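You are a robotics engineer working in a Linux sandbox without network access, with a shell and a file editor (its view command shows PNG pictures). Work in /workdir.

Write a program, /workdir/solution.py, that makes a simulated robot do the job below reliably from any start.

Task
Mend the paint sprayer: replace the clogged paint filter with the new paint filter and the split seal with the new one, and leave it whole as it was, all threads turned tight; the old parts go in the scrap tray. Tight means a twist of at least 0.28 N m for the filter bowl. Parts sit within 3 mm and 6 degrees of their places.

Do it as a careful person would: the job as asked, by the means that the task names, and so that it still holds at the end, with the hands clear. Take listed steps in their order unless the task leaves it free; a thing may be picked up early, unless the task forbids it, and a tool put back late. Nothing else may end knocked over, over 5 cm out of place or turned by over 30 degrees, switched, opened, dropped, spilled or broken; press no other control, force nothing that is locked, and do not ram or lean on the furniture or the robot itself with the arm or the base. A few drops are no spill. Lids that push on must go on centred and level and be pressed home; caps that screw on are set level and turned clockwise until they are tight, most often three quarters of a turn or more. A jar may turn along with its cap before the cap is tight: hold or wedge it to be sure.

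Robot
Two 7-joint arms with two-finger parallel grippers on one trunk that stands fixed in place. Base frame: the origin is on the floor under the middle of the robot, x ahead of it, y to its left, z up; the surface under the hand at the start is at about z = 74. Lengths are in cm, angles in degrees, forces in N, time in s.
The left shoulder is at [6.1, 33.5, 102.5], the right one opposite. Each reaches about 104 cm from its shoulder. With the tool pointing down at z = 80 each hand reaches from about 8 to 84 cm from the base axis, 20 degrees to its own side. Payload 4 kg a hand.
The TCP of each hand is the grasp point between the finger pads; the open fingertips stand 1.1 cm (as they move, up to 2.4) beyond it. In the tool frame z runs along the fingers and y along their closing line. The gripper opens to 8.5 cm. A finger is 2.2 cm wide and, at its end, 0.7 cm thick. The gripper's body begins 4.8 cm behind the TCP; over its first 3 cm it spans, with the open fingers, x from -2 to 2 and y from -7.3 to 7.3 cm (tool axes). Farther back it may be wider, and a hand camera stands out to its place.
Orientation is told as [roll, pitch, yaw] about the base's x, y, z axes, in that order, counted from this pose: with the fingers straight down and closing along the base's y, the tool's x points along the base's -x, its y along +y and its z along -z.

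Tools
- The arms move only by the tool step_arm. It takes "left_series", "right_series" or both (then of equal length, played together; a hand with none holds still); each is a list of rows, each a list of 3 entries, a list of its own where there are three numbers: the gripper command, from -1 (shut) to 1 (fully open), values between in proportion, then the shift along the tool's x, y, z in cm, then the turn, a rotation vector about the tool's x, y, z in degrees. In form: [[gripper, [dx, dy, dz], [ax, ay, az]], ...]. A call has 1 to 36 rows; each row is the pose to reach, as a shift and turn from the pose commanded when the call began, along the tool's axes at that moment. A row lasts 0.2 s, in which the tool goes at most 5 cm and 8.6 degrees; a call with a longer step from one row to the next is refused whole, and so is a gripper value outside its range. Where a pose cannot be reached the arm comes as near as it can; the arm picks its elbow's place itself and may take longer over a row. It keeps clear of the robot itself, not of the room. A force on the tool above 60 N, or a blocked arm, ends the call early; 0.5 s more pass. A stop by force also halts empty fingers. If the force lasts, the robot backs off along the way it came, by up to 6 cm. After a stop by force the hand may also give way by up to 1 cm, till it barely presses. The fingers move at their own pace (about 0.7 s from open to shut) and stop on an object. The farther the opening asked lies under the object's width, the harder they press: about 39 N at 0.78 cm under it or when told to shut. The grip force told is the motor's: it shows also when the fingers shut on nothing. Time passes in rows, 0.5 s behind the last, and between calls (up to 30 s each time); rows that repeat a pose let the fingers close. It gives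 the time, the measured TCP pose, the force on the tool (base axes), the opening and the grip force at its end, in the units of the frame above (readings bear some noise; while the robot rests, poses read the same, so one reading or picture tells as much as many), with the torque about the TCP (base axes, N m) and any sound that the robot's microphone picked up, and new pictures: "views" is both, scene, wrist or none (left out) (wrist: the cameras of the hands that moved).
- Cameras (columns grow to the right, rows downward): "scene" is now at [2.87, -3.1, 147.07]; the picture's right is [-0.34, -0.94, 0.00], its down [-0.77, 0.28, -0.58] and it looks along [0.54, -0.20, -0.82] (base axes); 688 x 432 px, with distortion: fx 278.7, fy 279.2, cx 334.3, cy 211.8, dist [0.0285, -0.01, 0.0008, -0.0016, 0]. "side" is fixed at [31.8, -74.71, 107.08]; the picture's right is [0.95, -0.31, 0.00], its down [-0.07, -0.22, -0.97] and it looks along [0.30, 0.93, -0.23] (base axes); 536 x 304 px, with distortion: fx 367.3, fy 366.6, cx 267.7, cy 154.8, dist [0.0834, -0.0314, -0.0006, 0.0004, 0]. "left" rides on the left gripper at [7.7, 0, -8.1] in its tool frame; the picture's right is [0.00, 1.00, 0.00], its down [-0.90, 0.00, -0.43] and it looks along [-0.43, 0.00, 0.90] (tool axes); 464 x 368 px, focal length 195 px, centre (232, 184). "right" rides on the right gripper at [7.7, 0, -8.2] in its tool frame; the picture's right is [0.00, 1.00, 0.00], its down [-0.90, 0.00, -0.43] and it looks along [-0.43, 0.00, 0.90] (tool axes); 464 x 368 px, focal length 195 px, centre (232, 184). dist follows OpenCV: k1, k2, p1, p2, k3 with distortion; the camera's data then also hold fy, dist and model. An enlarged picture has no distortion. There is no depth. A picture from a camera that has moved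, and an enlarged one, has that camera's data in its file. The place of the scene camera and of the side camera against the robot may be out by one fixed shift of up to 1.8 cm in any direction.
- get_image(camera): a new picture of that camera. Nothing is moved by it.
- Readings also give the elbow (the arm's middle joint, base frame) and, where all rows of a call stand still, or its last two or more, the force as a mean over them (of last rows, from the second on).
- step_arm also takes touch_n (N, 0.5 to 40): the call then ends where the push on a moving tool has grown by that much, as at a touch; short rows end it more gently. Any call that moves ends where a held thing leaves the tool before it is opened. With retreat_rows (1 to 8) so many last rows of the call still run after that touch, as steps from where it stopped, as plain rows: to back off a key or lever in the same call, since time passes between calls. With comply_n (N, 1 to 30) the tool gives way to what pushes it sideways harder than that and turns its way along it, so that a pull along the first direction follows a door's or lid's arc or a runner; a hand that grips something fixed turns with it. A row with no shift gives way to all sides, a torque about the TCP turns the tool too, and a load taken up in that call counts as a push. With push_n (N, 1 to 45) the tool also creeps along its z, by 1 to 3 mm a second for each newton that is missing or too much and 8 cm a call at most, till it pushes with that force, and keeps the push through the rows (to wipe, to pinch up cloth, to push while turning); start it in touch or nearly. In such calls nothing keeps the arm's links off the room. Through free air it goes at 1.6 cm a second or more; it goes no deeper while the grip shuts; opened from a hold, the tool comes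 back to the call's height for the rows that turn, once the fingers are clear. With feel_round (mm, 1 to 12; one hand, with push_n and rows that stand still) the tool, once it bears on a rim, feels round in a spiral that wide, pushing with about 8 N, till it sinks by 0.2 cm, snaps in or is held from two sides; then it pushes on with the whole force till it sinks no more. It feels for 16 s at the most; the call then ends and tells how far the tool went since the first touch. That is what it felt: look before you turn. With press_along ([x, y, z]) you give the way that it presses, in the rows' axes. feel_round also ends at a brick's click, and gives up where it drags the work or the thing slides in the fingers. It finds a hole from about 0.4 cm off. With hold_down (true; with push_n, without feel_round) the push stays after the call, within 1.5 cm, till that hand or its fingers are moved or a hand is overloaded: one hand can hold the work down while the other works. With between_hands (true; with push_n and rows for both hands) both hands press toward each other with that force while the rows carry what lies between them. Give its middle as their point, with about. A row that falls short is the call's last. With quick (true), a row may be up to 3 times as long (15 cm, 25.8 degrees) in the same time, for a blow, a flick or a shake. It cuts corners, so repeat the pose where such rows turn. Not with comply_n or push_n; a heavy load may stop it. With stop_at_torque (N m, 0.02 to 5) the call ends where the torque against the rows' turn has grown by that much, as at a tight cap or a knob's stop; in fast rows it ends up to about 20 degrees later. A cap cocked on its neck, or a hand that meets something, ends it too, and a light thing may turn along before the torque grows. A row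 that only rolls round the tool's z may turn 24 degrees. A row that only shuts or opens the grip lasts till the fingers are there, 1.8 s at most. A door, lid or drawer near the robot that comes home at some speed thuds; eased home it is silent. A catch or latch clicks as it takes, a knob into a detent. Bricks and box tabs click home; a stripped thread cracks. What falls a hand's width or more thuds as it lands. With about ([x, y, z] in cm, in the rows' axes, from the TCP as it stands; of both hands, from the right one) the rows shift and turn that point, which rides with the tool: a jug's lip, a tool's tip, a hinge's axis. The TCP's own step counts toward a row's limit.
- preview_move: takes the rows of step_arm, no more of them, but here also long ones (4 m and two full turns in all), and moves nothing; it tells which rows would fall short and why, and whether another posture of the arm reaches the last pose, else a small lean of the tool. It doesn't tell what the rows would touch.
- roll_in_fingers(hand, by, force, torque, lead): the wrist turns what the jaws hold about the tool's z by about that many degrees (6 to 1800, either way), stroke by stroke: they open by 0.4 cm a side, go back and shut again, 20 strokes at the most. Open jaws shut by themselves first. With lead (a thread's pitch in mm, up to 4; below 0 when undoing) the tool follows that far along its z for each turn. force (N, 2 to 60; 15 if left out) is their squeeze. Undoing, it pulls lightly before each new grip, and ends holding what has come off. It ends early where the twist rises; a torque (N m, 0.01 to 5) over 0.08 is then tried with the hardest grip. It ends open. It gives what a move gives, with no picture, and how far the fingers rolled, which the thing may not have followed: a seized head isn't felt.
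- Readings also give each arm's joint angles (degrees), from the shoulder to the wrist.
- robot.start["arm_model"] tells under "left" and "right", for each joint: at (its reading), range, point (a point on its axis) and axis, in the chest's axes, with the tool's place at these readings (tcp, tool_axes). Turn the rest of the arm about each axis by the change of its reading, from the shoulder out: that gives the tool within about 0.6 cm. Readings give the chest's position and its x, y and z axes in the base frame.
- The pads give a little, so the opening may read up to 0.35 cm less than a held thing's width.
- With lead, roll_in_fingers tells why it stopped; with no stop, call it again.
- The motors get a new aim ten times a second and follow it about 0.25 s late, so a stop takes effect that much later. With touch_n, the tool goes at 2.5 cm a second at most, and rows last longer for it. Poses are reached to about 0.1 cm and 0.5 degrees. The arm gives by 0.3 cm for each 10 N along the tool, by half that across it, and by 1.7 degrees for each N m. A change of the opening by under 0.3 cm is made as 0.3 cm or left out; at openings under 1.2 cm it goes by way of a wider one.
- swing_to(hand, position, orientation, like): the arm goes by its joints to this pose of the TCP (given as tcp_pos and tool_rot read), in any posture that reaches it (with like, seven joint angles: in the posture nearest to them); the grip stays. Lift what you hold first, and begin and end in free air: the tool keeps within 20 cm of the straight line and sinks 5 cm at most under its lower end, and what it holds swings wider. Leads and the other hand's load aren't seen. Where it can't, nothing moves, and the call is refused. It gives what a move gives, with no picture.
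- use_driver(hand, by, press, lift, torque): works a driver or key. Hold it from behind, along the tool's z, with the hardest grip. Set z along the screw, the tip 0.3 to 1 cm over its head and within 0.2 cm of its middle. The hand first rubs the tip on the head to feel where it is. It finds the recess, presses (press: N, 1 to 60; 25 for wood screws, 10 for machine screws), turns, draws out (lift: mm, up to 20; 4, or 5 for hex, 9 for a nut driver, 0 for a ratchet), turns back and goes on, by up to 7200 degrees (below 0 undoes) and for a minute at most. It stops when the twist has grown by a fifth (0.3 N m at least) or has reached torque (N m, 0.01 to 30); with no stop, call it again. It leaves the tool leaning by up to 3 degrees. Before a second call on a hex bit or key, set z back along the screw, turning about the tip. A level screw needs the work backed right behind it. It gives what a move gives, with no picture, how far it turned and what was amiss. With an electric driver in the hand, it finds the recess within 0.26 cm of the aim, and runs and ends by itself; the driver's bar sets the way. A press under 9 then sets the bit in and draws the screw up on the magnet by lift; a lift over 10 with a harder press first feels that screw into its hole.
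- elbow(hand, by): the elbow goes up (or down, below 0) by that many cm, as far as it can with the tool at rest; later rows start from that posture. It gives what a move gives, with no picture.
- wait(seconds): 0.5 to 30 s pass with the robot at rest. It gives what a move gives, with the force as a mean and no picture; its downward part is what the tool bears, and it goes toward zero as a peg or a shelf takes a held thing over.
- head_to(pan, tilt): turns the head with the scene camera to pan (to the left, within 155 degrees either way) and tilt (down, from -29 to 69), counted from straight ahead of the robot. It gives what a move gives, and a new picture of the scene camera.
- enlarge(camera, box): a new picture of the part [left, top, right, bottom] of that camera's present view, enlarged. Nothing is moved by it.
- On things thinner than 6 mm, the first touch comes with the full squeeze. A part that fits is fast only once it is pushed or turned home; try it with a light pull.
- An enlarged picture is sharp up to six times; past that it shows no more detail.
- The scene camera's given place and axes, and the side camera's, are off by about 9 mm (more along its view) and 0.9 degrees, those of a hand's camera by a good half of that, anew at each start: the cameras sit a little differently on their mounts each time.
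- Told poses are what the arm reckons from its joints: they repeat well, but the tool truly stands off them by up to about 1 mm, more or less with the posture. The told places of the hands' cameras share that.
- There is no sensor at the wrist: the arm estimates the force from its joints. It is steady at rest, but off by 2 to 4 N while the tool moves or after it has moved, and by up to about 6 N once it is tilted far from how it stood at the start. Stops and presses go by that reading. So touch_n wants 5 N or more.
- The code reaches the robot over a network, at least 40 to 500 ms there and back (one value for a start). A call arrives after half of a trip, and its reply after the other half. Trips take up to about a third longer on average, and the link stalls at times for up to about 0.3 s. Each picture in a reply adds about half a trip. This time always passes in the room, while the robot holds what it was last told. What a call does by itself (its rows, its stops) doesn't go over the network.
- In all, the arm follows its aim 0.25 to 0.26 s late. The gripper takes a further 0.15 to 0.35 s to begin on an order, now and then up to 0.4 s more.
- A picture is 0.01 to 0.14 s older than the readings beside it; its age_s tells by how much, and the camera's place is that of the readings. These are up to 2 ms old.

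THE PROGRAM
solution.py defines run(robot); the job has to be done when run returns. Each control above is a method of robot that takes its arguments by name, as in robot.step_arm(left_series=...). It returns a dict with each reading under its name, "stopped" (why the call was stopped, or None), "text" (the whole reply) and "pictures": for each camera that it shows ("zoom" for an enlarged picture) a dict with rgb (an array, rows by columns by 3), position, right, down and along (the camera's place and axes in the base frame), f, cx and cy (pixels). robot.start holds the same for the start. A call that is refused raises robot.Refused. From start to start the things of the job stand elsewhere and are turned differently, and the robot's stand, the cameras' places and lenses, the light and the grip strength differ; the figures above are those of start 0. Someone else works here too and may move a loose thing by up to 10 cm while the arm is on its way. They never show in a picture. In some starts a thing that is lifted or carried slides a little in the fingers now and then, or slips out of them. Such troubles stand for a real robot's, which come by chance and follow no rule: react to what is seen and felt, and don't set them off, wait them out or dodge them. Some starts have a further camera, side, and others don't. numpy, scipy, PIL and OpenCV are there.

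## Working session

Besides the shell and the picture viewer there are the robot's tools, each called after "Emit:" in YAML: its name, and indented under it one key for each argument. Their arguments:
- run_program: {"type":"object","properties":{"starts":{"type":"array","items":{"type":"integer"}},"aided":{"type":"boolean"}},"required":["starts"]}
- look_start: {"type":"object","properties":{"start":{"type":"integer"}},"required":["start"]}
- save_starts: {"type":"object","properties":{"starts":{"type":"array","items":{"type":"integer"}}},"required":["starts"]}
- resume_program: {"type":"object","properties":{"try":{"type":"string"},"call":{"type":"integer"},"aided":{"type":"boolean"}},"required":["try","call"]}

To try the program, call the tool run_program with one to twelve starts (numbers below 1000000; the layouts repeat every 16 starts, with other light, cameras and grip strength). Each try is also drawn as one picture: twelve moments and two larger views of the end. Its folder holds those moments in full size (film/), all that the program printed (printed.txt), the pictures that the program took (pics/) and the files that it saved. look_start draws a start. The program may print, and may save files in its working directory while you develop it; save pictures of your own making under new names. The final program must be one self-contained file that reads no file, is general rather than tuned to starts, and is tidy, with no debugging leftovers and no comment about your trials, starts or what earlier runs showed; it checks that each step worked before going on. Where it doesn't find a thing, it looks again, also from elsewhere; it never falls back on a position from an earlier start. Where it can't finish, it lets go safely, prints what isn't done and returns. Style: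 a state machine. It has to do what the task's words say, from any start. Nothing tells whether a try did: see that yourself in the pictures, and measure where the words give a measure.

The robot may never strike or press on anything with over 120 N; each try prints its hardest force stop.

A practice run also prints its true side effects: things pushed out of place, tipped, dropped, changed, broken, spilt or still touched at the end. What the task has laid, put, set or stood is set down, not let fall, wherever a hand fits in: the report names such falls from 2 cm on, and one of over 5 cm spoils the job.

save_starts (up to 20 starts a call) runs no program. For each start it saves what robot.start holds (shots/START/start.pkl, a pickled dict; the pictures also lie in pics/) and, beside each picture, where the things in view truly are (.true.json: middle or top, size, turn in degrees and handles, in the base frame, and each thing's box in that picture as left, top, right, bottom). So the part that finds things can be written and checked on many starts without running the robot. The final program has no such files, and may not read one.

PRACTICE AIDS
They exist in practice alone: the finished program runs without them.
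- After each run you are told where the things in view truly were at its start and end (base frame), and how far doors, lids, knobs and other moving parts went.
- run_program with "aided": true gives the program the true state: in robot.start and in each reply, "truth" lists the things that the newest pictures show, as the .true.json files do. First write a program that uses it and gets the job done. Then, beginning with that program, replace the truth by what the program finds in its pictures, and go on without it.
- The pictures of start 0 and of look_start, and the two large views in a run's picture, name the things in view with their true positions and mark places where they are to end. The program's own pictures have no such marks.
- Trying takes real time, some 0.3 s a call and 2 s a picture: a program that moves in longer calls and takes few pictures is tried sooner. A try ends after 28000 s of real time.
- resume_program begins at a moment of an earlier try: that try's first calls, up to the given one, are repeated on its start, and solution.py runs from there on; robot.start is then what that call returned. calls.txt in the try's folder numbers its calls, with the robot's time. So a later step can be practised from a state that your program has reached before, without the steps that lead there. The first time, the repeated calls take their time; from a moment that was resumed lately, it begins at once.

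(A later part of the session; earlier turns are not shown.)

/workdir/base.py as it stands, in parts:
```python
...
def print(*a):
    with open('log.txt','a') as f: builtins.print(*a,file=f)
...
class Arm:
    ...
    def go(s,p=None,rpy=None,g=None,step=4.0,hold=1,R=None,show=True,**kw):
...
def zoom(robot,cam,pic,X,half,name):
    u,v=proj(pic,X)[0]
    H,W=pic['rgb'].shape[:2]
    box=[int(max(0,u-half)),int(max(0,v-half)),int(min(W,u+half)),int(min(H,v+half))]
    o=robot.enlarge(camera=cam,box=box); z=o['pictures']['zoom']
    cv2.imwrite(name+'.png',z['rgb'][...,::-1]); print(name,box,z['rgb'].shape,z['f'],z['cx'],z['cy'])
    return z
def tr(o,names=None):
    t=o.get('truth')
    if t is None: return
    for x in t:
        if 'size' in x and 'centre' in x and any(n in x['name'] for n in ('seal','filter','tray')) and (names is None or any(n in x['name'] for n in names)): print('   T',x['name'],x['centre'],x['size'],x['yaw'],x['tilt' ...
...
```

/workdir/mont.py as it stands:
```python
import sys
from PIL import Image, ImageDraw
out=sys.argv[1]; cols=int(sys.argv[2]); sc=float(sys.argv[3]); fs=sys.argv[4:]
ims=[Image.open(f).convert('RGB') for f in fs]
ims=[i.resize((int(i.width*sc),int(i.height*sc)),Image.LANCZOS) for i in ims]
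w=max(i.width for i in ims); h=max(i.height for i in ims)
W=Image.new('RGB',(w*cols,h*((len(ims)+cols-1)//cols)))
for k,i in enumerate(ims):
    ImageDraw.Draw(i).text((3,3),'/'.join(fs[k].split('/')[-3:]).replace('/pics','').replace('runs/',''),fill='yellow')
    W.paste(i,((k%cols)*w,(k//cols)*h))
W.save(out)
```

Emit:
resume_program:
  try: "006_start0"
  call: 35
  aided: true

```text
start 0: the program ran to its end; ended at 233 s after 6 calls; force stops 0; side effects: sprayer bowl is still touched; picture: runs/007_start0/film.png
truly, at the start (base frame, cm): new seal middle [66.5, -7.5, 76.6], turned 180.0 degrees; new paint filter middle [60.7, -2.3, 77.6], turned 95.0 degrees; filter bowl middle [59.0, 5.0, 84.6], turned -90.0 degrees; scrap tray top [50.8, -17.5, 74.4], turned -93.0 degrees; scrap tray middle [50.8, -17.5, 75.5], turned -93.0 degrees; tub of joint compound middle [52.0, -57.0, 93.5], turned -76.0 degrees
truly, at the end (base frame, cm): new seal middle [66.5, -7.5, 76.6], turned 180.0 degrees; new paint filter middle [60.7, -2.3, 77.6], turned 95.0 degrees; filter bowl middle [48.1, 29.9, 98.2], turned 148.0 degrees; clogged paint filter middle [59.0, 5.0, 84.4], turned -90.0 degrees; split seal middle [59.0, 5.0, 81.0], turned -90.0 degrees; scrap tray top [50.8, -17.5, 74.4], turned -93.0 degrees; scrap tray middle [50.8, -17.5, 75.5], turned -93.0 degrees; countertop sample middle [55.0, 39.5, 74.9], turned 3.0 degrees; brown mailer right inner wall middle [59.0, 49.8, 74.1], turned to 0.0 degrees (shut 90.0, open 0.0); door sample middle [70.0, 39.5, 74.9], turned -4.0 degrees; brown mailer right wall top middle [59.0, 53.3, 74.1], turned to 0.0 degrees (shut 90.0, open 0.0); leaflet middle [95.4, 0.2, 87.3], turned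 -90.0 degrees; brown mailer right front ear middle [49.8, 57.7, 74.1], turned to -0.0 degrees (shut 90.0, open 0.0); brown mailer right outer wall middle [59.0, 56.9, 74.1], turned to 0.0 degrees (shut 90.0, open 0.0); brown mailer right back ear middle [68.3, 57.7, 74.1], turned to 0.0 degrees (shut 90.0, open 0.0)
truly, parts that move: brown mailer right inner wall turns from 90 (shut) to 0 (open) degrees: 0 at the start, 0 to 0 on the way, 0 at the end; brown mailer right front ear turns from 90 (shut) to 0 (open) degrees: -0 at the start, -0 to -0 on the way, -0 at the end; brown mailer right outer wall turns from 90 (shut) to 0 (open) degrees: 0 at the start, 0 to 0 on the way, 0 at the end; brown mailer right wall top turns from 90 (shut) to 0 (open) degrees: 0 at the start, 0 to 0 on the way, 0 at the end; brown mailer right back ear turns from 90 (shut) to 0 (open) degrees: 0 at the start, 0 to 0 on the way, 0 at the end
```

```bash
cd /workdir; rm /tmp/m.png; d=runs/007_start0; cut -c1-200 $d/log.txt | head -40;  python3 mont.py /tmp/m.png 2 1.2 runs/006_start0/side.png $d/side2.png $d/a.png $d/b.png
```

```text
side2 [247, 145, 299, 197] (306, 536, 3) 2160.0 236.6 57.6
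229.0 right [57.92, 5.03, 94.0] [0.0, 0.0, -0.2] F [0.1, -1.2, -1.2] T [0.28, -0.02, -0.1] open 8.51 0.0 q7 130.7 
a [181, 130, 281, 230] (368, 464, 3) 718.3 235.7 198.7
232.1 right [56.98, -5.09, 92.01] [44.9, 0.0, 0.0] F [0.8, -1.2, -0.7] T [0.16, 0.35, 0.17] open 8.51 0.2 q7 157.1 
b [177, 119, 297, 239] (368, 464, 3) 598.6 216.7 199.3
```

View /tmp/m.png

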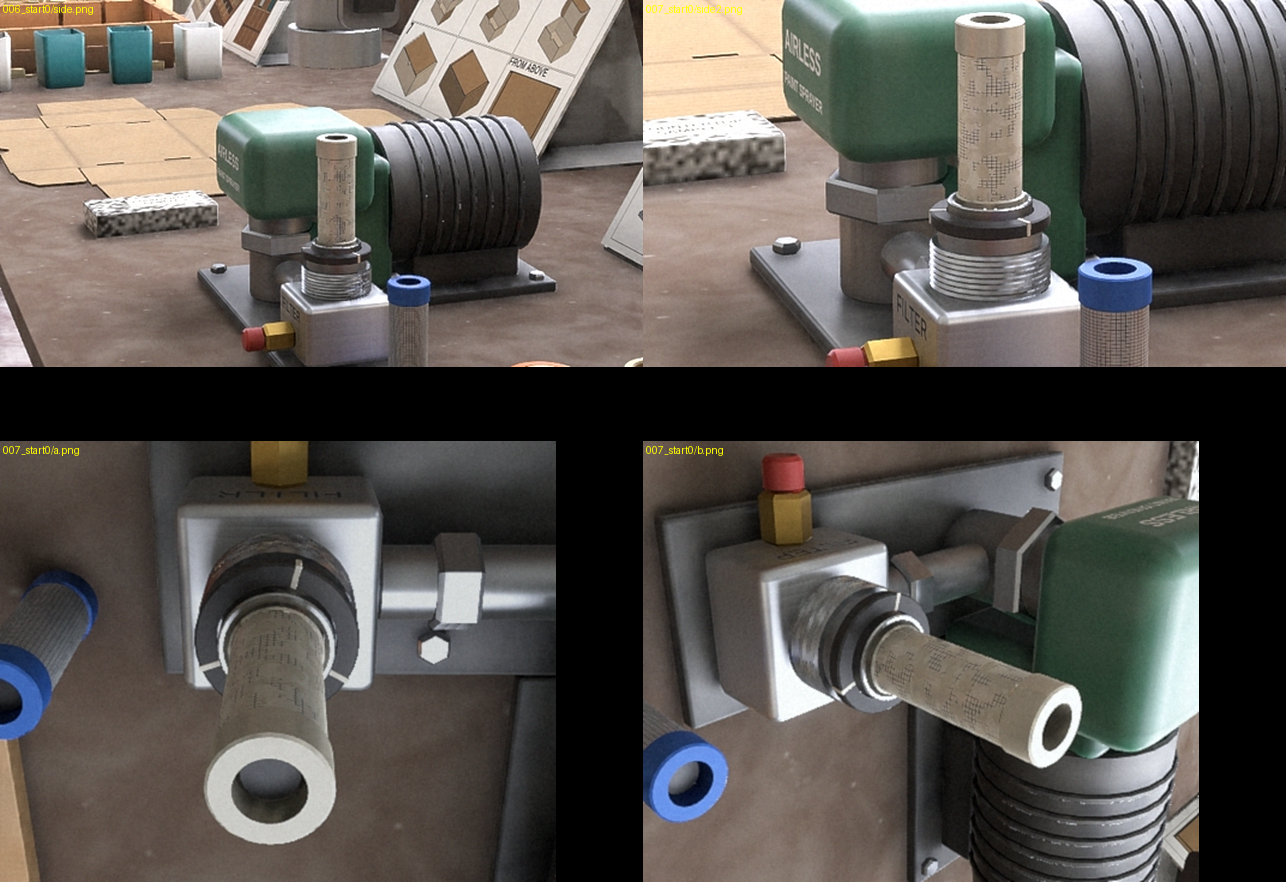

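```bash
cd /workdir; tail -2 runs/007_start0/calls.txt; grep -o '"name": "new paint filter[^}]*}' shots/4/pics/000_scene.true.json; cat > exp.py <<'E'
def G(w): return w/4.25-1
def run(robot):
    s=robot.start
    L=Arm(robot,'left'); R=Arm(robot,'right'); L.g=-1
    R.go([59,0,98],[0,0,0]); R.go([59,5,96],[0,0,-90],g=G(4.5))
    R.go([59,5,88.3],step=2)
    o=R.go(g=-1,hold=2,views='wrist'); tr(o,['clog'])
    for k in range(4):
        o=R.go(R.p+[0,0,0.3],views='none')
    o=R.go(R.p+[0,0,6],views='wrist'); tr(o,['clog'])
    zoom(robot,'right',o['pictures']['right'],R.p+[0,0,-3],75,'held')
    o=R.go([50.8,-20.5,94],views='none')
    R.go([50.8,-20.5,83],views='none')
    o=R.go([50.8,-20.5,81],step=0.2,touch_n=5,views='wrist'); tr(o,['clog'])
    o=R.go(g=G(4.5),hold=2,views='wrist'); tr(o,['clog'])
    R.go(R.p+[0,0,12])
    R.go([59,5,94],g=G(6))
    o=R.go([59,5,86],views='wrist'); zoom(robot,'right',o['pictures']['right'],[59,5,81],40,'oldseal')
    o=R.go([59,5,82.8],step=1)
    o=robot.get_image(camera='side'); zoom(robot,'side',o['pictures']['side'],[59,5,88],55,'side1')
    o=R.go(g=G(4.0),hold=3)
    o=R.go(g=G(3.6),hold=3)
    o=R.go(g=-1,hold=3,views='wrist'); tr(o,['split'])
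    o=robot.get_image(camera='side'); zoom(robot,'side',o['pictures']['side'],[59,5,82],25,'side2')
    for k in range(4):
        o=R.go(R.p+[0,0,0.3],views='none')
    o=R.go(R.p+[0,0,3],views='wrist'); tr(o,['split'])
    zoom(robot,'right',o['pictures']['right'],R.p+[0,0,-3],60,'held2')
    o=robot.get_image(camera='side'); zoom(robot,'side',o['pictures']['side'],[59,5,82],25,'side3')
E
cat base.py exp.py > solution.py
```

```text
40 232.1 s step_arm
41 232.7 s enlarge
"name": "new paint filter", "centre": [72.0, 1.2, 75.2], "size": [2.4, 2.4, 7.2], "yaw": 1.0, "tilt": 90, "foot_top_z": [73.8, 76.5], "box": [311, 170, 332, 179]}
```

Emit:
resume_program:
  try: "007_start0"
  call: 41
  aided: true

```text
start 0: the program ran to its end; ended at 285 s after 34 calls; force stops 0; side effects: sprayer old seal is still touched; sprayer bowl is still touched; picture: runs/008_start0/film.png
truly, at the start (base frame, cm): new seal middle [66.5, -7.5, 76.6], turned 180.0 degrees; new paint filter middle [60.7, -2.3, 77.6], turned 95.0 degrees; filter bowl middle [59.0, 5.0, 84.6], turned -90.0 degrees; scrap tray top [50.8, -17.5, 74.4], turned -93.0 degrees; scrap tray middle [50.8, -17.5, 75.5], turned -93.0 degrees; tub of joint compound middle [52.0, -57.0, 93.5], turned -76.0 degrees
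truly, at the end (base frame, cm): new seal middle [66.5, -7.5, 76.6], turned 180.0 degrees; new paint filter middle [60.7, -2.3, 77.6], turned 95.0 degrees; filter bowl middle [48.1, 30.0, 98.2], turned 148.0 degrees; clogged paint filter middle [50.8, -20.5, 78.0], turned -90.0 degrees; split seal middle [58.9, 5.0, 85.2], turned -90.0 degrees; scrap tray top [50.8, -17.5, 74.4], turned -93.0 degrees; scrap tray middle [50.8, -17.5, 75.5], turned -93.0 degrees; countertop sample middle [55.0, 39.5, 74.9], turned 3.0 degrees; leaflet middle [95.4, 0.2, 87.3], turned -90.0 degrees; brown mailer right inner wall middle [59.0, 49.8, 74.1], turned to 0.0 degrees (shut 90.0, open 0.0); door sample middle [70.0, 39.5, 74.9], turned -4.0 degrees; brown mailer right wall top middle [59.0, 53.3, 74.1], turned to 0.0 degrees (shut 90.0, open 0.0); brown mailer right front ear middle [49.8, 57.7, 74.1], turned to -0.0 degrees (shut 90.0, open 0.0); brown mailer right outer wall middle [59.0, 56.9, 74.1], turned to 0.0 degrees (shut 90.0, open 0.0); brown mailer right back ear middle [68.3, 57.7, 74.1], turned to 0.0 degrees (shut 90.0, open 0.0)
truly, parts that move: brown mailer right inner wall turns from 90 (shut) to 0 (open) degrees: 0 at the start, 0 to 0 on the way, 0 at the end; brown mailer right wall top turns from 90 (shut) to 0 (open) degrees: 0 at the start, 0 to 0 on the way, 0 at the end; brown mailer right front ear turns from 90 (shut) to 0 (open) degrees: -0 at the start, -0 to -0 on the way, -0 at the end; brown mailer right outer wall turns from 90 (shut) to 0 (open) degrees: 0 at the start, 0 to 0 on the way, 0 at the end; brown mailer right back ear turns from 90 (shut) to 0 (open) degrees: 0 at the start, 0 to 0 on the way, 0 at the end
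```

```bash
cd /workdir; rm /tmp/m.png; d=runs/008_start0; cut -c1-160 $d/log.txt | head -60;  python3 mont.py /tmp/m.png 3 1.0 $d/held.png $d/oldseal.png $d/held2.png $d/side1.png $d/side2.png $d/side3.png
```

```text
235.2 right [59.01, -0.03, 98.04] [0.2, -0.2, -0.1] F [0.4, -1.2, 0.5] T [0.12, 0.15, 0.05] open 8.51 0.1 q7 134.3 
238.7 right [58.96, 5.02, 96.09] [-0.1, 0.1, -90.0] F [0.2, -1.7, -1.1] T [0.17, 0.05, -0.04] open 4.52 0.1 q7 47.8 
240.6 right [59.04, 5.08, 88.34] [-0.1, 0.1, -89.9] F [-1.1, -0.2, 1.1] T [-0.06, -0.09, 0.0] open 4.52 0.1 q7 46.3 
242.7 right [59.03, 5.1, 88.39] [-0.1, 0.2, -89.9] F [-1.1, -0.3, 1.4] T [-0.05, -0.07, 0.02] open 2.36 38.7 q7 46.3 
   T clogged paint filter [59.0, 5.0, 84.4] [2.4, 2.4, 7.2] -90.0 0 [80.8, 88.0]
244.2 right [59.02, 5.07, 88.7] [-0.1, 0.2, -89.9] F [-0.8, -0.4, 1.0] T [0.02, -0.08, -0.07] open 2.36 39.1 q7 46.4 
245.5 right [59.02, 5.08, 88.99] [-0.1, 0.2, -89.9] F [-1.1, -1.6, -2.1] T [0.3, -0.08, -0.12] open 2.36 38.9 q7 46.4 
246.8 right [59.01, 5.07, 89.3] [-0.1, 0.2, -89.9] F [0.4, -1.7, -1.8] T [0.28, 0.08, -0.14] open 2.36 38.9 q7 46.5 
248.1 right [59.01, 5.05, 89.61] [-0.1, 0.2, -89.9] F [-0.9, -0.2, -1.9] T [0.01, -0.01, -0.15] open 2.36 38.7 q7 46.5 
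249.6 right [58.97, 5.02, 95.57] [-0.1, 0.1, -89.9] F [-1.1, -1.2, -0.6] T [0.23, -0.05, -0.11] open 2.36 39.3 q7 47.9 
   T clogged paint filter [59.0, 4.9, 91.6] [2.4, 2.4, 7.2] -90.0 0 [88.0, 95.2]
held [157, 140, 307, 290] (368, 464, 3) 478.9 232.0 107.9
252.8 right [50.78, -20.46, 94.04] [-0.1, 0.1, -89.9] F [-0.6, -1.6, -0.2] T [0.21, -0.05, -0.16] open 2.36 38.6 q7 62.3 
254.5 right [50.79, -20.4, 82.97] [-0.1, 0.1, -89.9] F [-0.8, -0.8, 0.1] T [0.09, -0.13, 0.0] open 2.36 38.4 q7 57.9 
256.8 right [50.88, -20.44, 81.98] [-0.1, 0.1, -89.9] F [0.2, -0.6, 1.3] T [0.01, -0.08, 0.04] open 2.36 38.9 q7 57.6 stopped in row 7 (right hand): the force o
   T clogged paint filter [50.8, -20.5, 78.0] [2.4, 2.4, 7.2] -90.0 0 [74.4, 81.6]
259.1 right [50.88, -20.44, 81.98] [-0.1, 0.1, -89.9] F [0.2, -0.6, 0.6] T [0.03, -0.1, 0.02] open 4.52 0.0 q7 57.6 
   T clogged paint filter [50.8, -20.5, 78.0] [2.4, 2.4, 7.2] -90.0 0 [74.4, 81.6]
261.2 right [50.77, -20.46, 94.0] [-0.1, 0.2, -89.9] F [-1.0, -1.5, -0.2] T [0.28, -0.11, 0.04] open 4.52 0.0 q7 62.2 
263.8 right [58.9, 4.94, 94.02] [-0.1, 0.1, -89.9] F [0.2, 0.5, -0.2] T [0.02, 0.09, 0.04] open 5.99 0.1 q7 47.2 
265.3 right [58.98, 4.95, 86.03] [-0.1, 0.1, -89.9] F [0.1, -0.7, -1.4] T [0.01, 0.03, 0.0] open 5.99 0.1 q7 45.7 
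oldseal [192, 160, 272, 240] (368, 464, 3) 897.9 232.0 110.4
268.0 right [58.96, 5.0, 82.83] [-0.1, 0.1, -89.9] F [0.5, 0.1, 0.1] T [-0.01, 0.2, -0.14] open 5.99 0.0 q7 45.2 
side1 [218, 95, 328, 205] (306, 536, 3) 1022.7 253.2 166.3
271.3 right [58.97, 5.01, 82.86] [-0.1, 0.2, -89.9] F [0.5, 0.0, 0.0] T [-0.01, 0.2, -0.15] open 4.12 4.0 q7 45.2 
273.4 right [58.97, 5.01, 82.86] [-0.1, 0.1, -89.9] F [0.5, 0.0, 0.1] T [-0.01, 0.2, -0.14] open 4.12 20.4 q7 45.2 
275.3 right [58.97, 5.01, 82.87] [-0.1, 0.2, -89.9] F [0.5, 0.0, 0.3] T [-0.01, 0.2, -0.15] open 4.12 38.0 q7 45.2 
   T split seal [58.9, 5.0, 81.1] [4.1, 4.1, 0.5] -90.0 0 [80.8, 81.3]
side2 [248, 150, 298, 200] (306, 536, 3) 2249.6 235.6 29.3
278.0 right [58.98, 5.01, 83.17] [-0.1, 0.2, -89.9] F [0.5, 0.2, -0.3] T [-0.15, 0.18, -0.1] open 4.12 38.2 q7 45.3 
279.3 right [58.98, 5.0, 83.46] [-0.1, 0.2, -89.9] F [-1.5, 0.0, -0.4] T [-0.08, 0.0, -0.11] open 4.12 37.8 q7 45.3 
280.6 right [58.97, 4.99, 83.74] [-0.1, 0.2, -89.9] F [0.4, -1.3, -2.3] T [0.12, 0.19, -0.16] open 4.12 37.3 q7 45.3 
282.0 right [58.99, 5.0, 84.04] [-0.1, 0.2, -89.9] F [-0.1, -0.6, -1.8] T [0.11, 0.05, -0.26] open 4.12 37.7 q7 45.4 
283.3 right [58.97, 4.97, 87.04] [-0.1, 0.2, -89.9] F [-0.2, -0.8, -0.4] T [-0.04, 0.02, -0.14] open 4.12 37.5 q7 45.9 
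   T split seal [58.9, 4.9, 85.2] [4.1, 4.1, 0.5] -90.0 0 [85.0, 85.5]
held2 [172, 155, 292, 275] (368, 464, 3) 598.6 232.0 88.9
side3 [248, 150, 298, 200] (306, 536, 3) 2249.6 235.6 29.3
```

View /tmp/m.png

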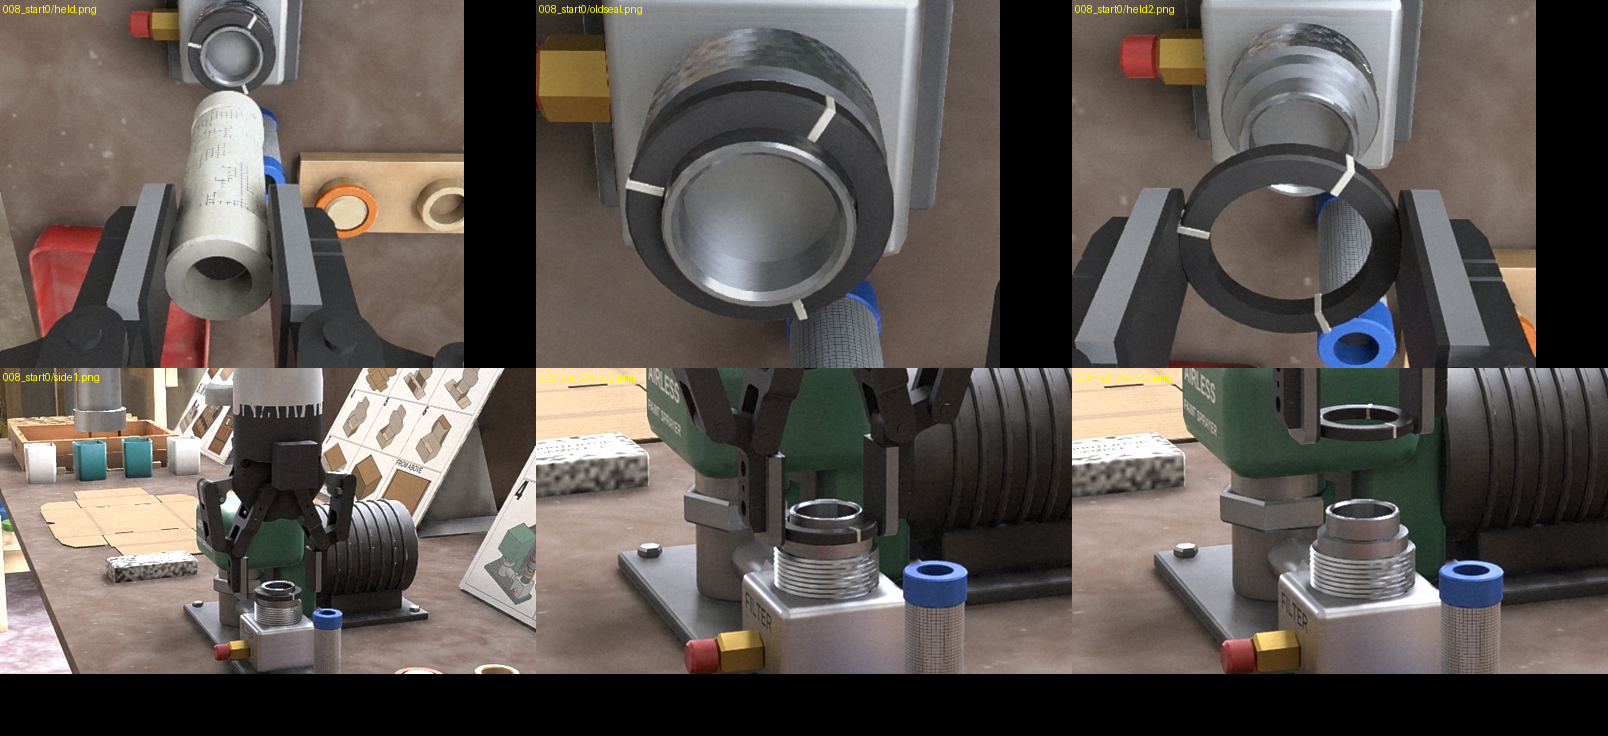

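```bash
cd /workdir; tail -1 runs/008_start0/calls.txt; cat >> base.py <<'E'
import pickle
def G(w): return w/4.25-1
REC=[]
def rec(name,pic,o,side):
    REC.append(dict(name=name,pic=pic,p=o[side+'_tcp_pos'],rot=o[side+'_tool_rot'],w=o[side+'_opening'],q=o[side+'_joint angles']))
    pickle.dump(REC,open('rec.pkl','wb'))
def shot(robot,A,name,X,half):
    o=A.last
    if A.side not in o['pictures']: o=robot.get_image(camera=A.side)
    rec(name+'_full',o['pictures'][A.side],A.last,A.side)
    z=zoom(robot,A.side,o['pictures'][A.side],X,half,name); rec(name,z,A.last,A.side)
E
cat > exp.py <<'E'
def run(robot):
    s=robot.start
    L=Arm(robot,'left'); R=Arm(robot,'right'); L.g=-1; R.g=-1
    R.go(R.p+[0,0,6]); R.go([50.8,-14.5,93]); R.go([50.8,-14.5,78])
    o=R.go([50.8,-14.5,76],step=0.2,touch_n=5,views='wrist'); tr(o,['split'])
    o=R.go(g=G(5),hold=2,views='wrist'); tr(o,['split'])
    R.go(R.p+[0,0,15],g=G(5))
    k=0
    for p,r in [([59,5,87],[0,0,-90]),([59,5,87],[0,0,0]),([59,5,87],[0,0,-180]),([59,2,87],[30,0,0]),([56,5,87],[0,-30,0])]:
        o=R.go(p,r,g=1,views='wrist',hold=2); shot(robot,R,f'neck{k}',[59,5,81],40); k+=1
    k=0
    for p,r in [([66.5,-7.5,84],[0,0,0]),([66.5,-7.5,84],[0,0,-90]),([66.5,-7.5,84],[0,0,-180]),([66.5,-10.5,84],[30,0,0]),([63.5,-7.5,84],[0,-30,0])]:
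        R.go(np.array(p)+[0,0,10],r,g=1)
        o=R.go(p,r,g=1,views='wrist',hold=2); shot(robot,R,f'seal{k}',[66.5,-7.5,76.6],40); k+=1
    k=0
    for p,r in [([62,14,103],[0,0,0]),([75,14,100],[0,0,0]),([62,-2,95],[30,0,-90]),([48,10,93],[0,-40,0])]:
        R.go([R.p[0],R.p[1],100])
        o=R.go(p,r,g=1,views='wrist',hold=2); shot(robot,R,f'body{k}',[65,12,82],130); k+=1
    k=0
    for r,w in [([0,0,-18],8.5),([0,0,-108],8.5),([0,0,-108],4),([0,0,-108],0)]:
        o=R.go([52,-12,100],r,g=G(w),hold=3)
        o=robot.get_image(camera='side'); z=zoom(robot,'side',o['pictures']['side'],[52,-12,110],85,f'hand{k}'); rec(f'hand{k}',z,R.last,'right'); k+=1
E
cat base.py exp.py > solution.py
```

```text
75 284.9 s enlarge
```

Emit:
resume_program:
  try: "008_start0"
  call: 75

```text
start 0: the program ran to its end; ended at 391 s after 55 calls; force stops 0; side effects: sprayer bowl is still touched; picture: runs/009_start0/film.png
truly, at the start (base frame, cm): new seal middle [66.5, -7.5, 76.6], turned 180.0 degrees; new paint filter middle [60.7, -2.3, 77.6], turned 95.0 degrees; filter bowl middle [59.0, 5.0, 84.6], turned -90.0 degrees; scrap tray top [50.8, -17.5, 74.4], turned -93.0 degrees; scrap tray middle [50.8, -17.5, 75.5], turned -93.0 degrees; tub of joint compound middle [52.0, -57.0, 93.5], turned -76.0 degrees
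truly, at the end (base frame, cm): new seal middle [66.5, -7.5, 76.6], turned 180.0 degrees; new paint filter middle [60.7, -2.3, 77.6], turned 95.0 degrees; filter bowl middle [48.1, 30.0, 98.2], turned 148.0 degrees; clogged paint filter middle [50.8, -20.5, 78.0], turned -98.0 degrees; split seal middle [50.8, -14.5, 74.6], turned -98.0 degrees; scrap tray top [50.8, -17.5, 74.4], turned -93.0 degrees; scrap tray middle [50.8, -17.5, 75.5], turned -93.0 degrees; countertop sample middle [55.0, 39.5, 74.9], turned 3.0 degrees; brown mailer right inner wall middle [59.0, 49.8, 74.1], turned to 0.0 degrees (shut 90.0, open 0.0); door sample middle [70.0, 39.5, 74.9], turned -4.0 degrees; brown mailer right wall top middle [59.0, 53.3, 74.1], turned to 0.0 degrees (shut 90.0, open 0.0); brown mailer right front ear middle [49.8, 57.7, 74.1], turned to -0.0 degrees (shut 90.0, open 0.0); brown mailer right outer wall middle [59.0, 56.9, 74.1], turned to 0.0 degrees (shut 90.0, open 0.0); tub of joint compound middle [52.0, -57.0, 93.5], turned -76.0 degrees; brown mailer right back ear middle [68.3, 57.7, 74.1], turned to 0.0 degrees (shut 90.0, open 0.0)
truly, parts that move: brown mailer right inner wall turns from 90 (shut) to 0 (open) degrees: 0 at the start, 0 to 0 on the way, 0 at the end; brown mailer right wall top turns from 90 (shut) to 0 (open) degrees: 0 at the start, 0 to 0 on the way, 0 at the end; brown mailer right front ear turns from 90 (shut) to 0 (open) degrees: -0 at the start, -0 to -0 on the way, -0 at the end; brown mailer right outer wall turns from 90 (shut) to 0 (open) degrees: 0 at the start, 0 to 0 on the way, 0 at the end; brown mailer right back ear turns from 90 (shut) to 0 (open) degrees: 0 at the start, 0 to 0 on the way, 0 at the end
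```

Emit:
save_starts:
  starts: [16,20,23,24,36,1004]

```text
shots/16: start.pkl, pics/000_scene.true.json, pics/000_right.true.json, pics/000_left.true.json, pics/000_side.true.json
shots/20: start.pkl, pics/000_scene.true.json, pics/000_right.true.json, pics/000_left.true.json, pics/000_side.true.json
shots/23: start.pkl, pics/000_scene.true.json, pics/000_right.true.json, pics/000_left.true.json, pics/000_side.true.json
shots/24: start.pkl, pics/000_scene.true.json, pics/000_right.true.json, pics/000_left.true.json, pics/000_side.true.json
shots/36: start.pkl, pics/000_scene.true.json, pics/000_right.true.json, pics/000_left.true.json, pics/000_side.true.json
shots/1004: start.pkl, pics/000_scene.true.json, pics/000_right.true.json, pics/000_left.true.json, pics/000_side.true.json
```

```bash
cd /workdir; python3 -c "
import pickle,json,glob
for i in [16,20,23,24,36,1004]:
    s=pickle.load(open(f'shots/{i}/start.pkl','rb'))
    seen={}
    for f in glob.glob(f'shots/{i}/pics/*.true.json'):
        for t in json.load(open(f))['things']:
            if 'centre' in t: seen[t['name']]=t
    print(i,i%16, s['left_tcp_pos'],list(s['pictures']),s['pictures']['left']['rgb'].shape,[(n,t['centre'],t['yaw']) for n,t in sorted(seen.items()) if 'filter' in n or 'tray' in n])
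"; rm /tmp/m.png; d=runs/009_start0; grep -v '^[a-z]' $d/log.txt | cut -c1-200 | grep -e stopped -e reach; sed -n 4,5p $d/log.txt | cut -c1-250;  python3 mont.py /tmp/m.png 4 0.9 $d/hand?.png $d/body?.png $d/neck[0134].png
```

```text
16 0 [43.9, 13.4, 108.88] ['scene', 'right', 'left', 'side'] (368, 464, 3) [('filter bowl', [59.0, 5.0, 84.6], -90.0), ('new paint filter', [60.7, -2.3, 77.6], 95.0), ('scrap tray', [50.8, -17.5, 75.5], -93.0)]
20 4 [43.94, 13.6, 112.8] ['scene', 'right', 'left', 'side'] (368, 464, 3) [('filter bowl', [59.0, 5.0, 84.6], -90.0), ('new paint filter', [72.0, 1.2, 75.2], 1.0), ('scrap tray', [52.1, -17.2, 75.5], -82.0)]
23 7 [38.5, 38.36, 117.34] ['scene', 'right', 'left', 'side'] (368, 464, 3) [('filter bowl', [59.0, 25.0, 84.6], -90.0), ('new paint filter', [56.6, 32.3, 78.4], -32.0), ('scrap tray', [53.7, 9.0, 75.5], -122.0)]
24 8 [35.6, 12.21, 117.24] ['scene', 'right', 'left', 'side'] (368, 464, 3) [('filter bowl', [59.0, 5.0, 84.6], -90.0), ('new paint filter', [75.9, -10.2, 78.8], -151.0), ('scrap tray', [53.9, -11.3, 75.5], -109.0)]
36 4 [41.59, 19.58, 112.8] ['scene', 'right', 'left', 'side'] (368, 464, 3) [('filter bowl', [59.0, 5.0, 84.6], -90.0), ('new paint filter', [72.0, 1.2, 75.2], 1.0), ('scrap tray', [52.1, -17.2, 75.5], -82.0)]
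1004 12 [44.6, 11.25, 109.51] ['scene', 'right', 'left', 'side'] (368, 464, 3) [('filter bowl', [59.0, 0.0, 84.6], -90.0), ('new paint filter', [66.0, 4.1, 77.6], -125.0), ('scrap tray', [52.1, -20.4, 75.5], -78.0)]
294.2 right [50.81, -14.42, 76.67] [-0.1, 0.1, -89.9] F [0.2, -0.2, 0.4] T [0.03, 0.07, 0.19] open 4.12 35.9 q7 49.8 stopped in row 10 (right hand): the force on the tool changed by as much as was ask
357.9 right [62.26, 8.82, 102.24] [0.4, -7.4, 0.1] F [-1.1, -0.4, 0.0] T [0.14, -0.2, -0.07] open 8.51 0.1 q7 140.1  right hand out of reach, approached as far as the arm can: row 5 (row 5: joint 4 at
361.6 right [63.97, 8.76, 99.36] [0.4, -7.5, 0.0] F [-0.4, -1.6, 0.3] T [0.17, -0.02, 0.11] open 8.51 0.1 q7 141.3  right hand out of reach, approached as far as the arm can: row 1 (row 1: joint 4 at 
294.2 right [50.81, -14.42, 76.67] [-0.1, 0.1, -89.9] F [0.2, -0.2, 0.4] T [0.03, 0.07, 0.19] open 4.12 35.9 q7 49.8 stopped in row 10 (right hand): the force on the tool changed by as much as was asked; the commanded pose now lies on the row's line,
296.2 right [50.82, -14.42, 76.67] [-0.1, 0.1, -89.9] F [0.3, -0.2, 0.0] T [0.01, 0.08, 0.17] open 5.08 0.0 q7 49.8 
```

View /tmp/m.png

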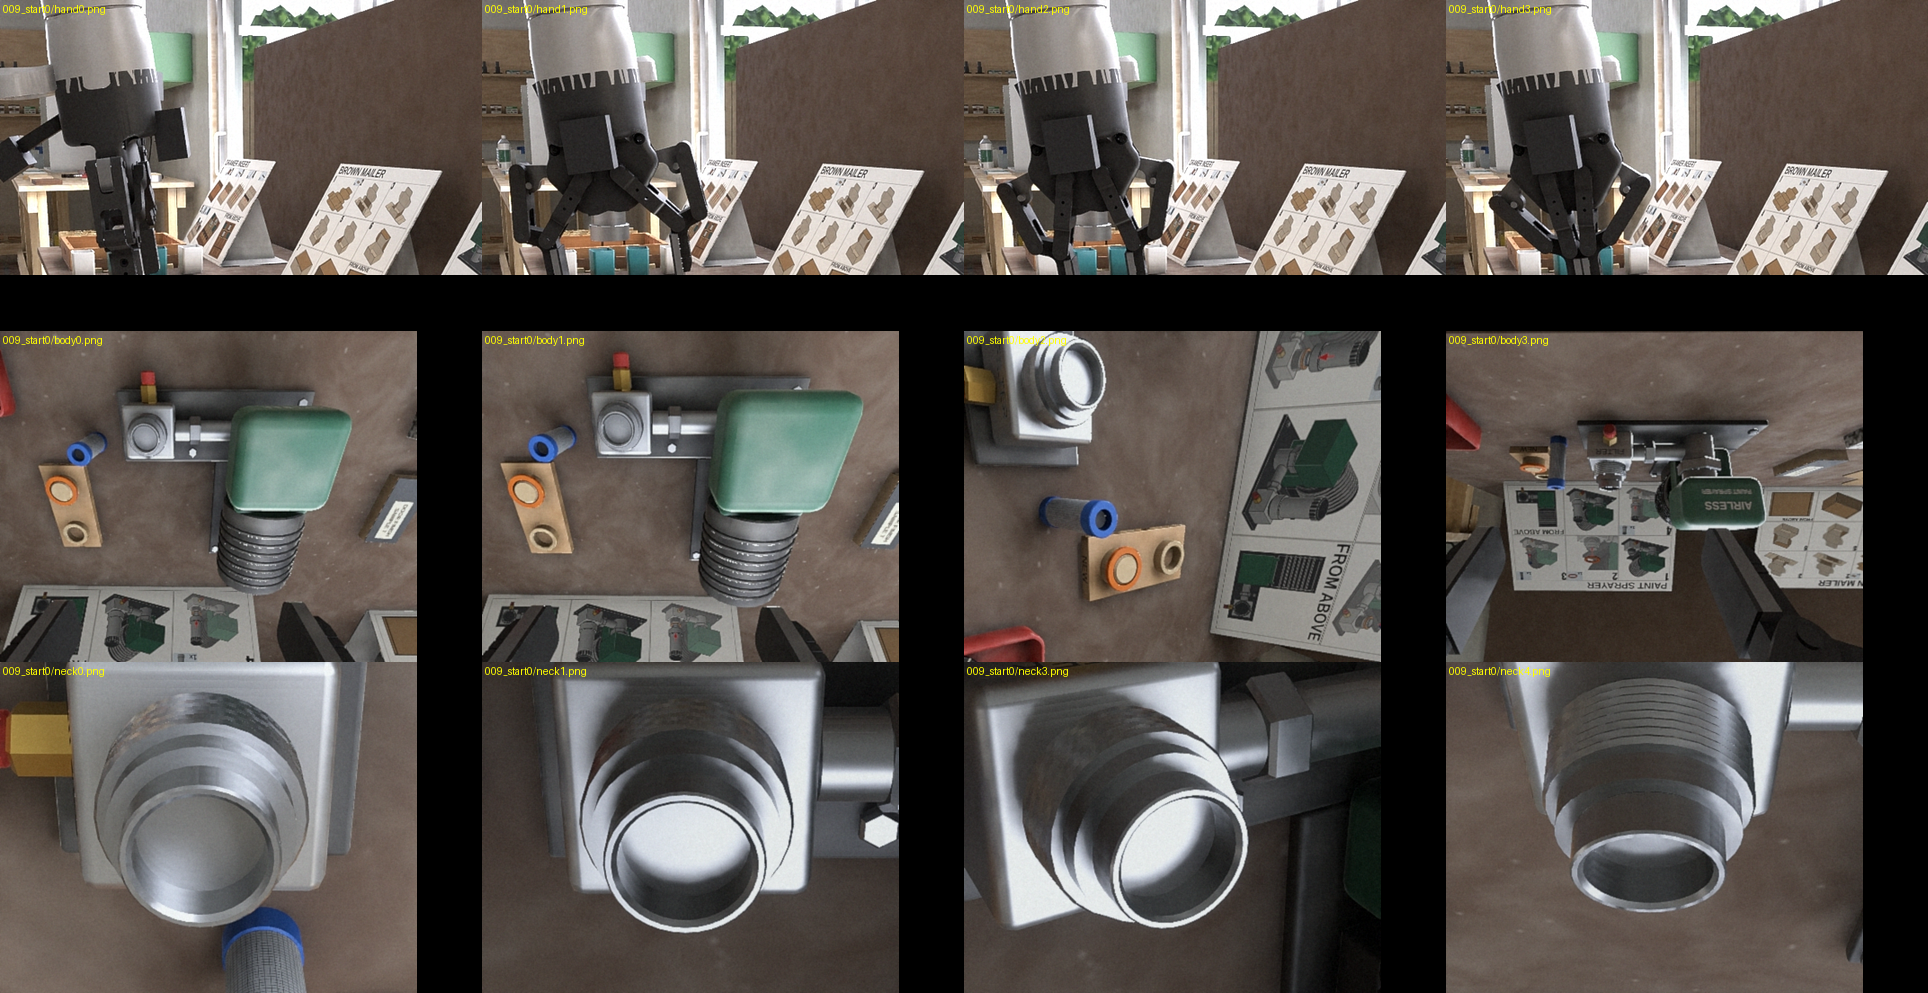

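```bash
cd /workdir; cat > meas1.py <<'E'
import pickle, numpy as np, cv2
from scipy.optimize import least_squares
from scipy.ndimage import map_coordinates
from scipy.spatial.transform import Rotation as Rot
REC={r['name']:r for r in pickle.load(open('runs/009_start0/rec.pkl','rb'))}
def cam(p,d):
    R=np.c_[p['right'],p['down'],p['along']]
    return R@Rot.from_rotvec(d[3:6],degrees=True).as_matrix(), p['position']+R@d[:3]
def pr(p,d,X):
    R,t=cam(p,d); Y=(np.atleast_2d(X)-t)@R
    return np.c_[p['f']*Y[:,0]/Y[:,2]+p['cx'],p['f']*Y[:,1]/Y[:,2]+p['cy']]
def circ(c,r,n=90):
    a=np.linspace(0,2*np.pi,n,endpoint=False); N=np.c_[np.cos(a),np.sin(a),0*a]
    return c+r*N,N
if __name__=='__main__':
    obs=[]
    for k in range(5):
        p=REC[f'seal{k}']['pic']; im=p['rgb'].astype(np.float32)+8
        S=cv2.GaussianBlur((im[...,0]-im[...,1])/im.sum(2),(0,0),1)
        m=(S>0.17).astype(np.uint8)
        cs,_=cv2.findContours(m,cv2.RETR_EXTERNAL,cv2.CHAIN_APPROX_NONE); c=max(cs,key=cv2.contourArea)[:,0].astype(float)
        obs.append((p,c[::6])); print(len(c),np.percentile(S[m>0],[10,50,90]),np.median(S))
    from scipy.spatial import ConvexHull
    def res(x):
        d=x[:6]; c=x[6:9]; out=[]
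        for p,pts in obs:
            P=np.r_[circ(c+[0,0,.25],x[9],120)[0],circ(c-[0,0,.25],x[9],120)[0]]
            h=ConvexHull(pr(p,d,P)); out.append((pts@h.equations[:,:2].T+h.equations[:,2]).max(1)+0.5)
        return np.concatenate(out)
    r=least_squares(res,np.r_[np.zeros(6),66.5,-7.5,76.65,2.05],loss='soft_l1',diff_step=None,x_scale=1)
    print(r.x.round(3),np.std(r.fun))
    i=0
    for p,pts in obs: print(np.std(r.fun[i:i+len(pts)]).round(2),end=' '); i+=len(pts)
    np.save('/tmp/d.npy',r.x[:6])
E
python3 meas1.py;  python3 mont.py /tmp/m.png 5 0.7 runs/009_start0/seal?.png
```

```text
629 [0.18791065 0.20833276 0.26189965] 0.057782456
632 [0.21947692 0.23898707 0.25705018] 0.06257102
633 [0.22361276 0.24065723 0.25964027] 0.054324605
814 [0.17313346 0.18149972 0.27123925] 0.05367449
567 [0.18685139 0.20981242 0.2904411 ] 0.056282558
[-4.8000e-02 -6.3400e-01  1.3420e+00 -1.7400e+00  8.0100e-01  3.6000e-01
  6.6525e+01 -7.4720e+00  7.6725e+01  2.0240e+00] 3.16730022680601
0.7 0.58 0.57 5.39 1.13 
```

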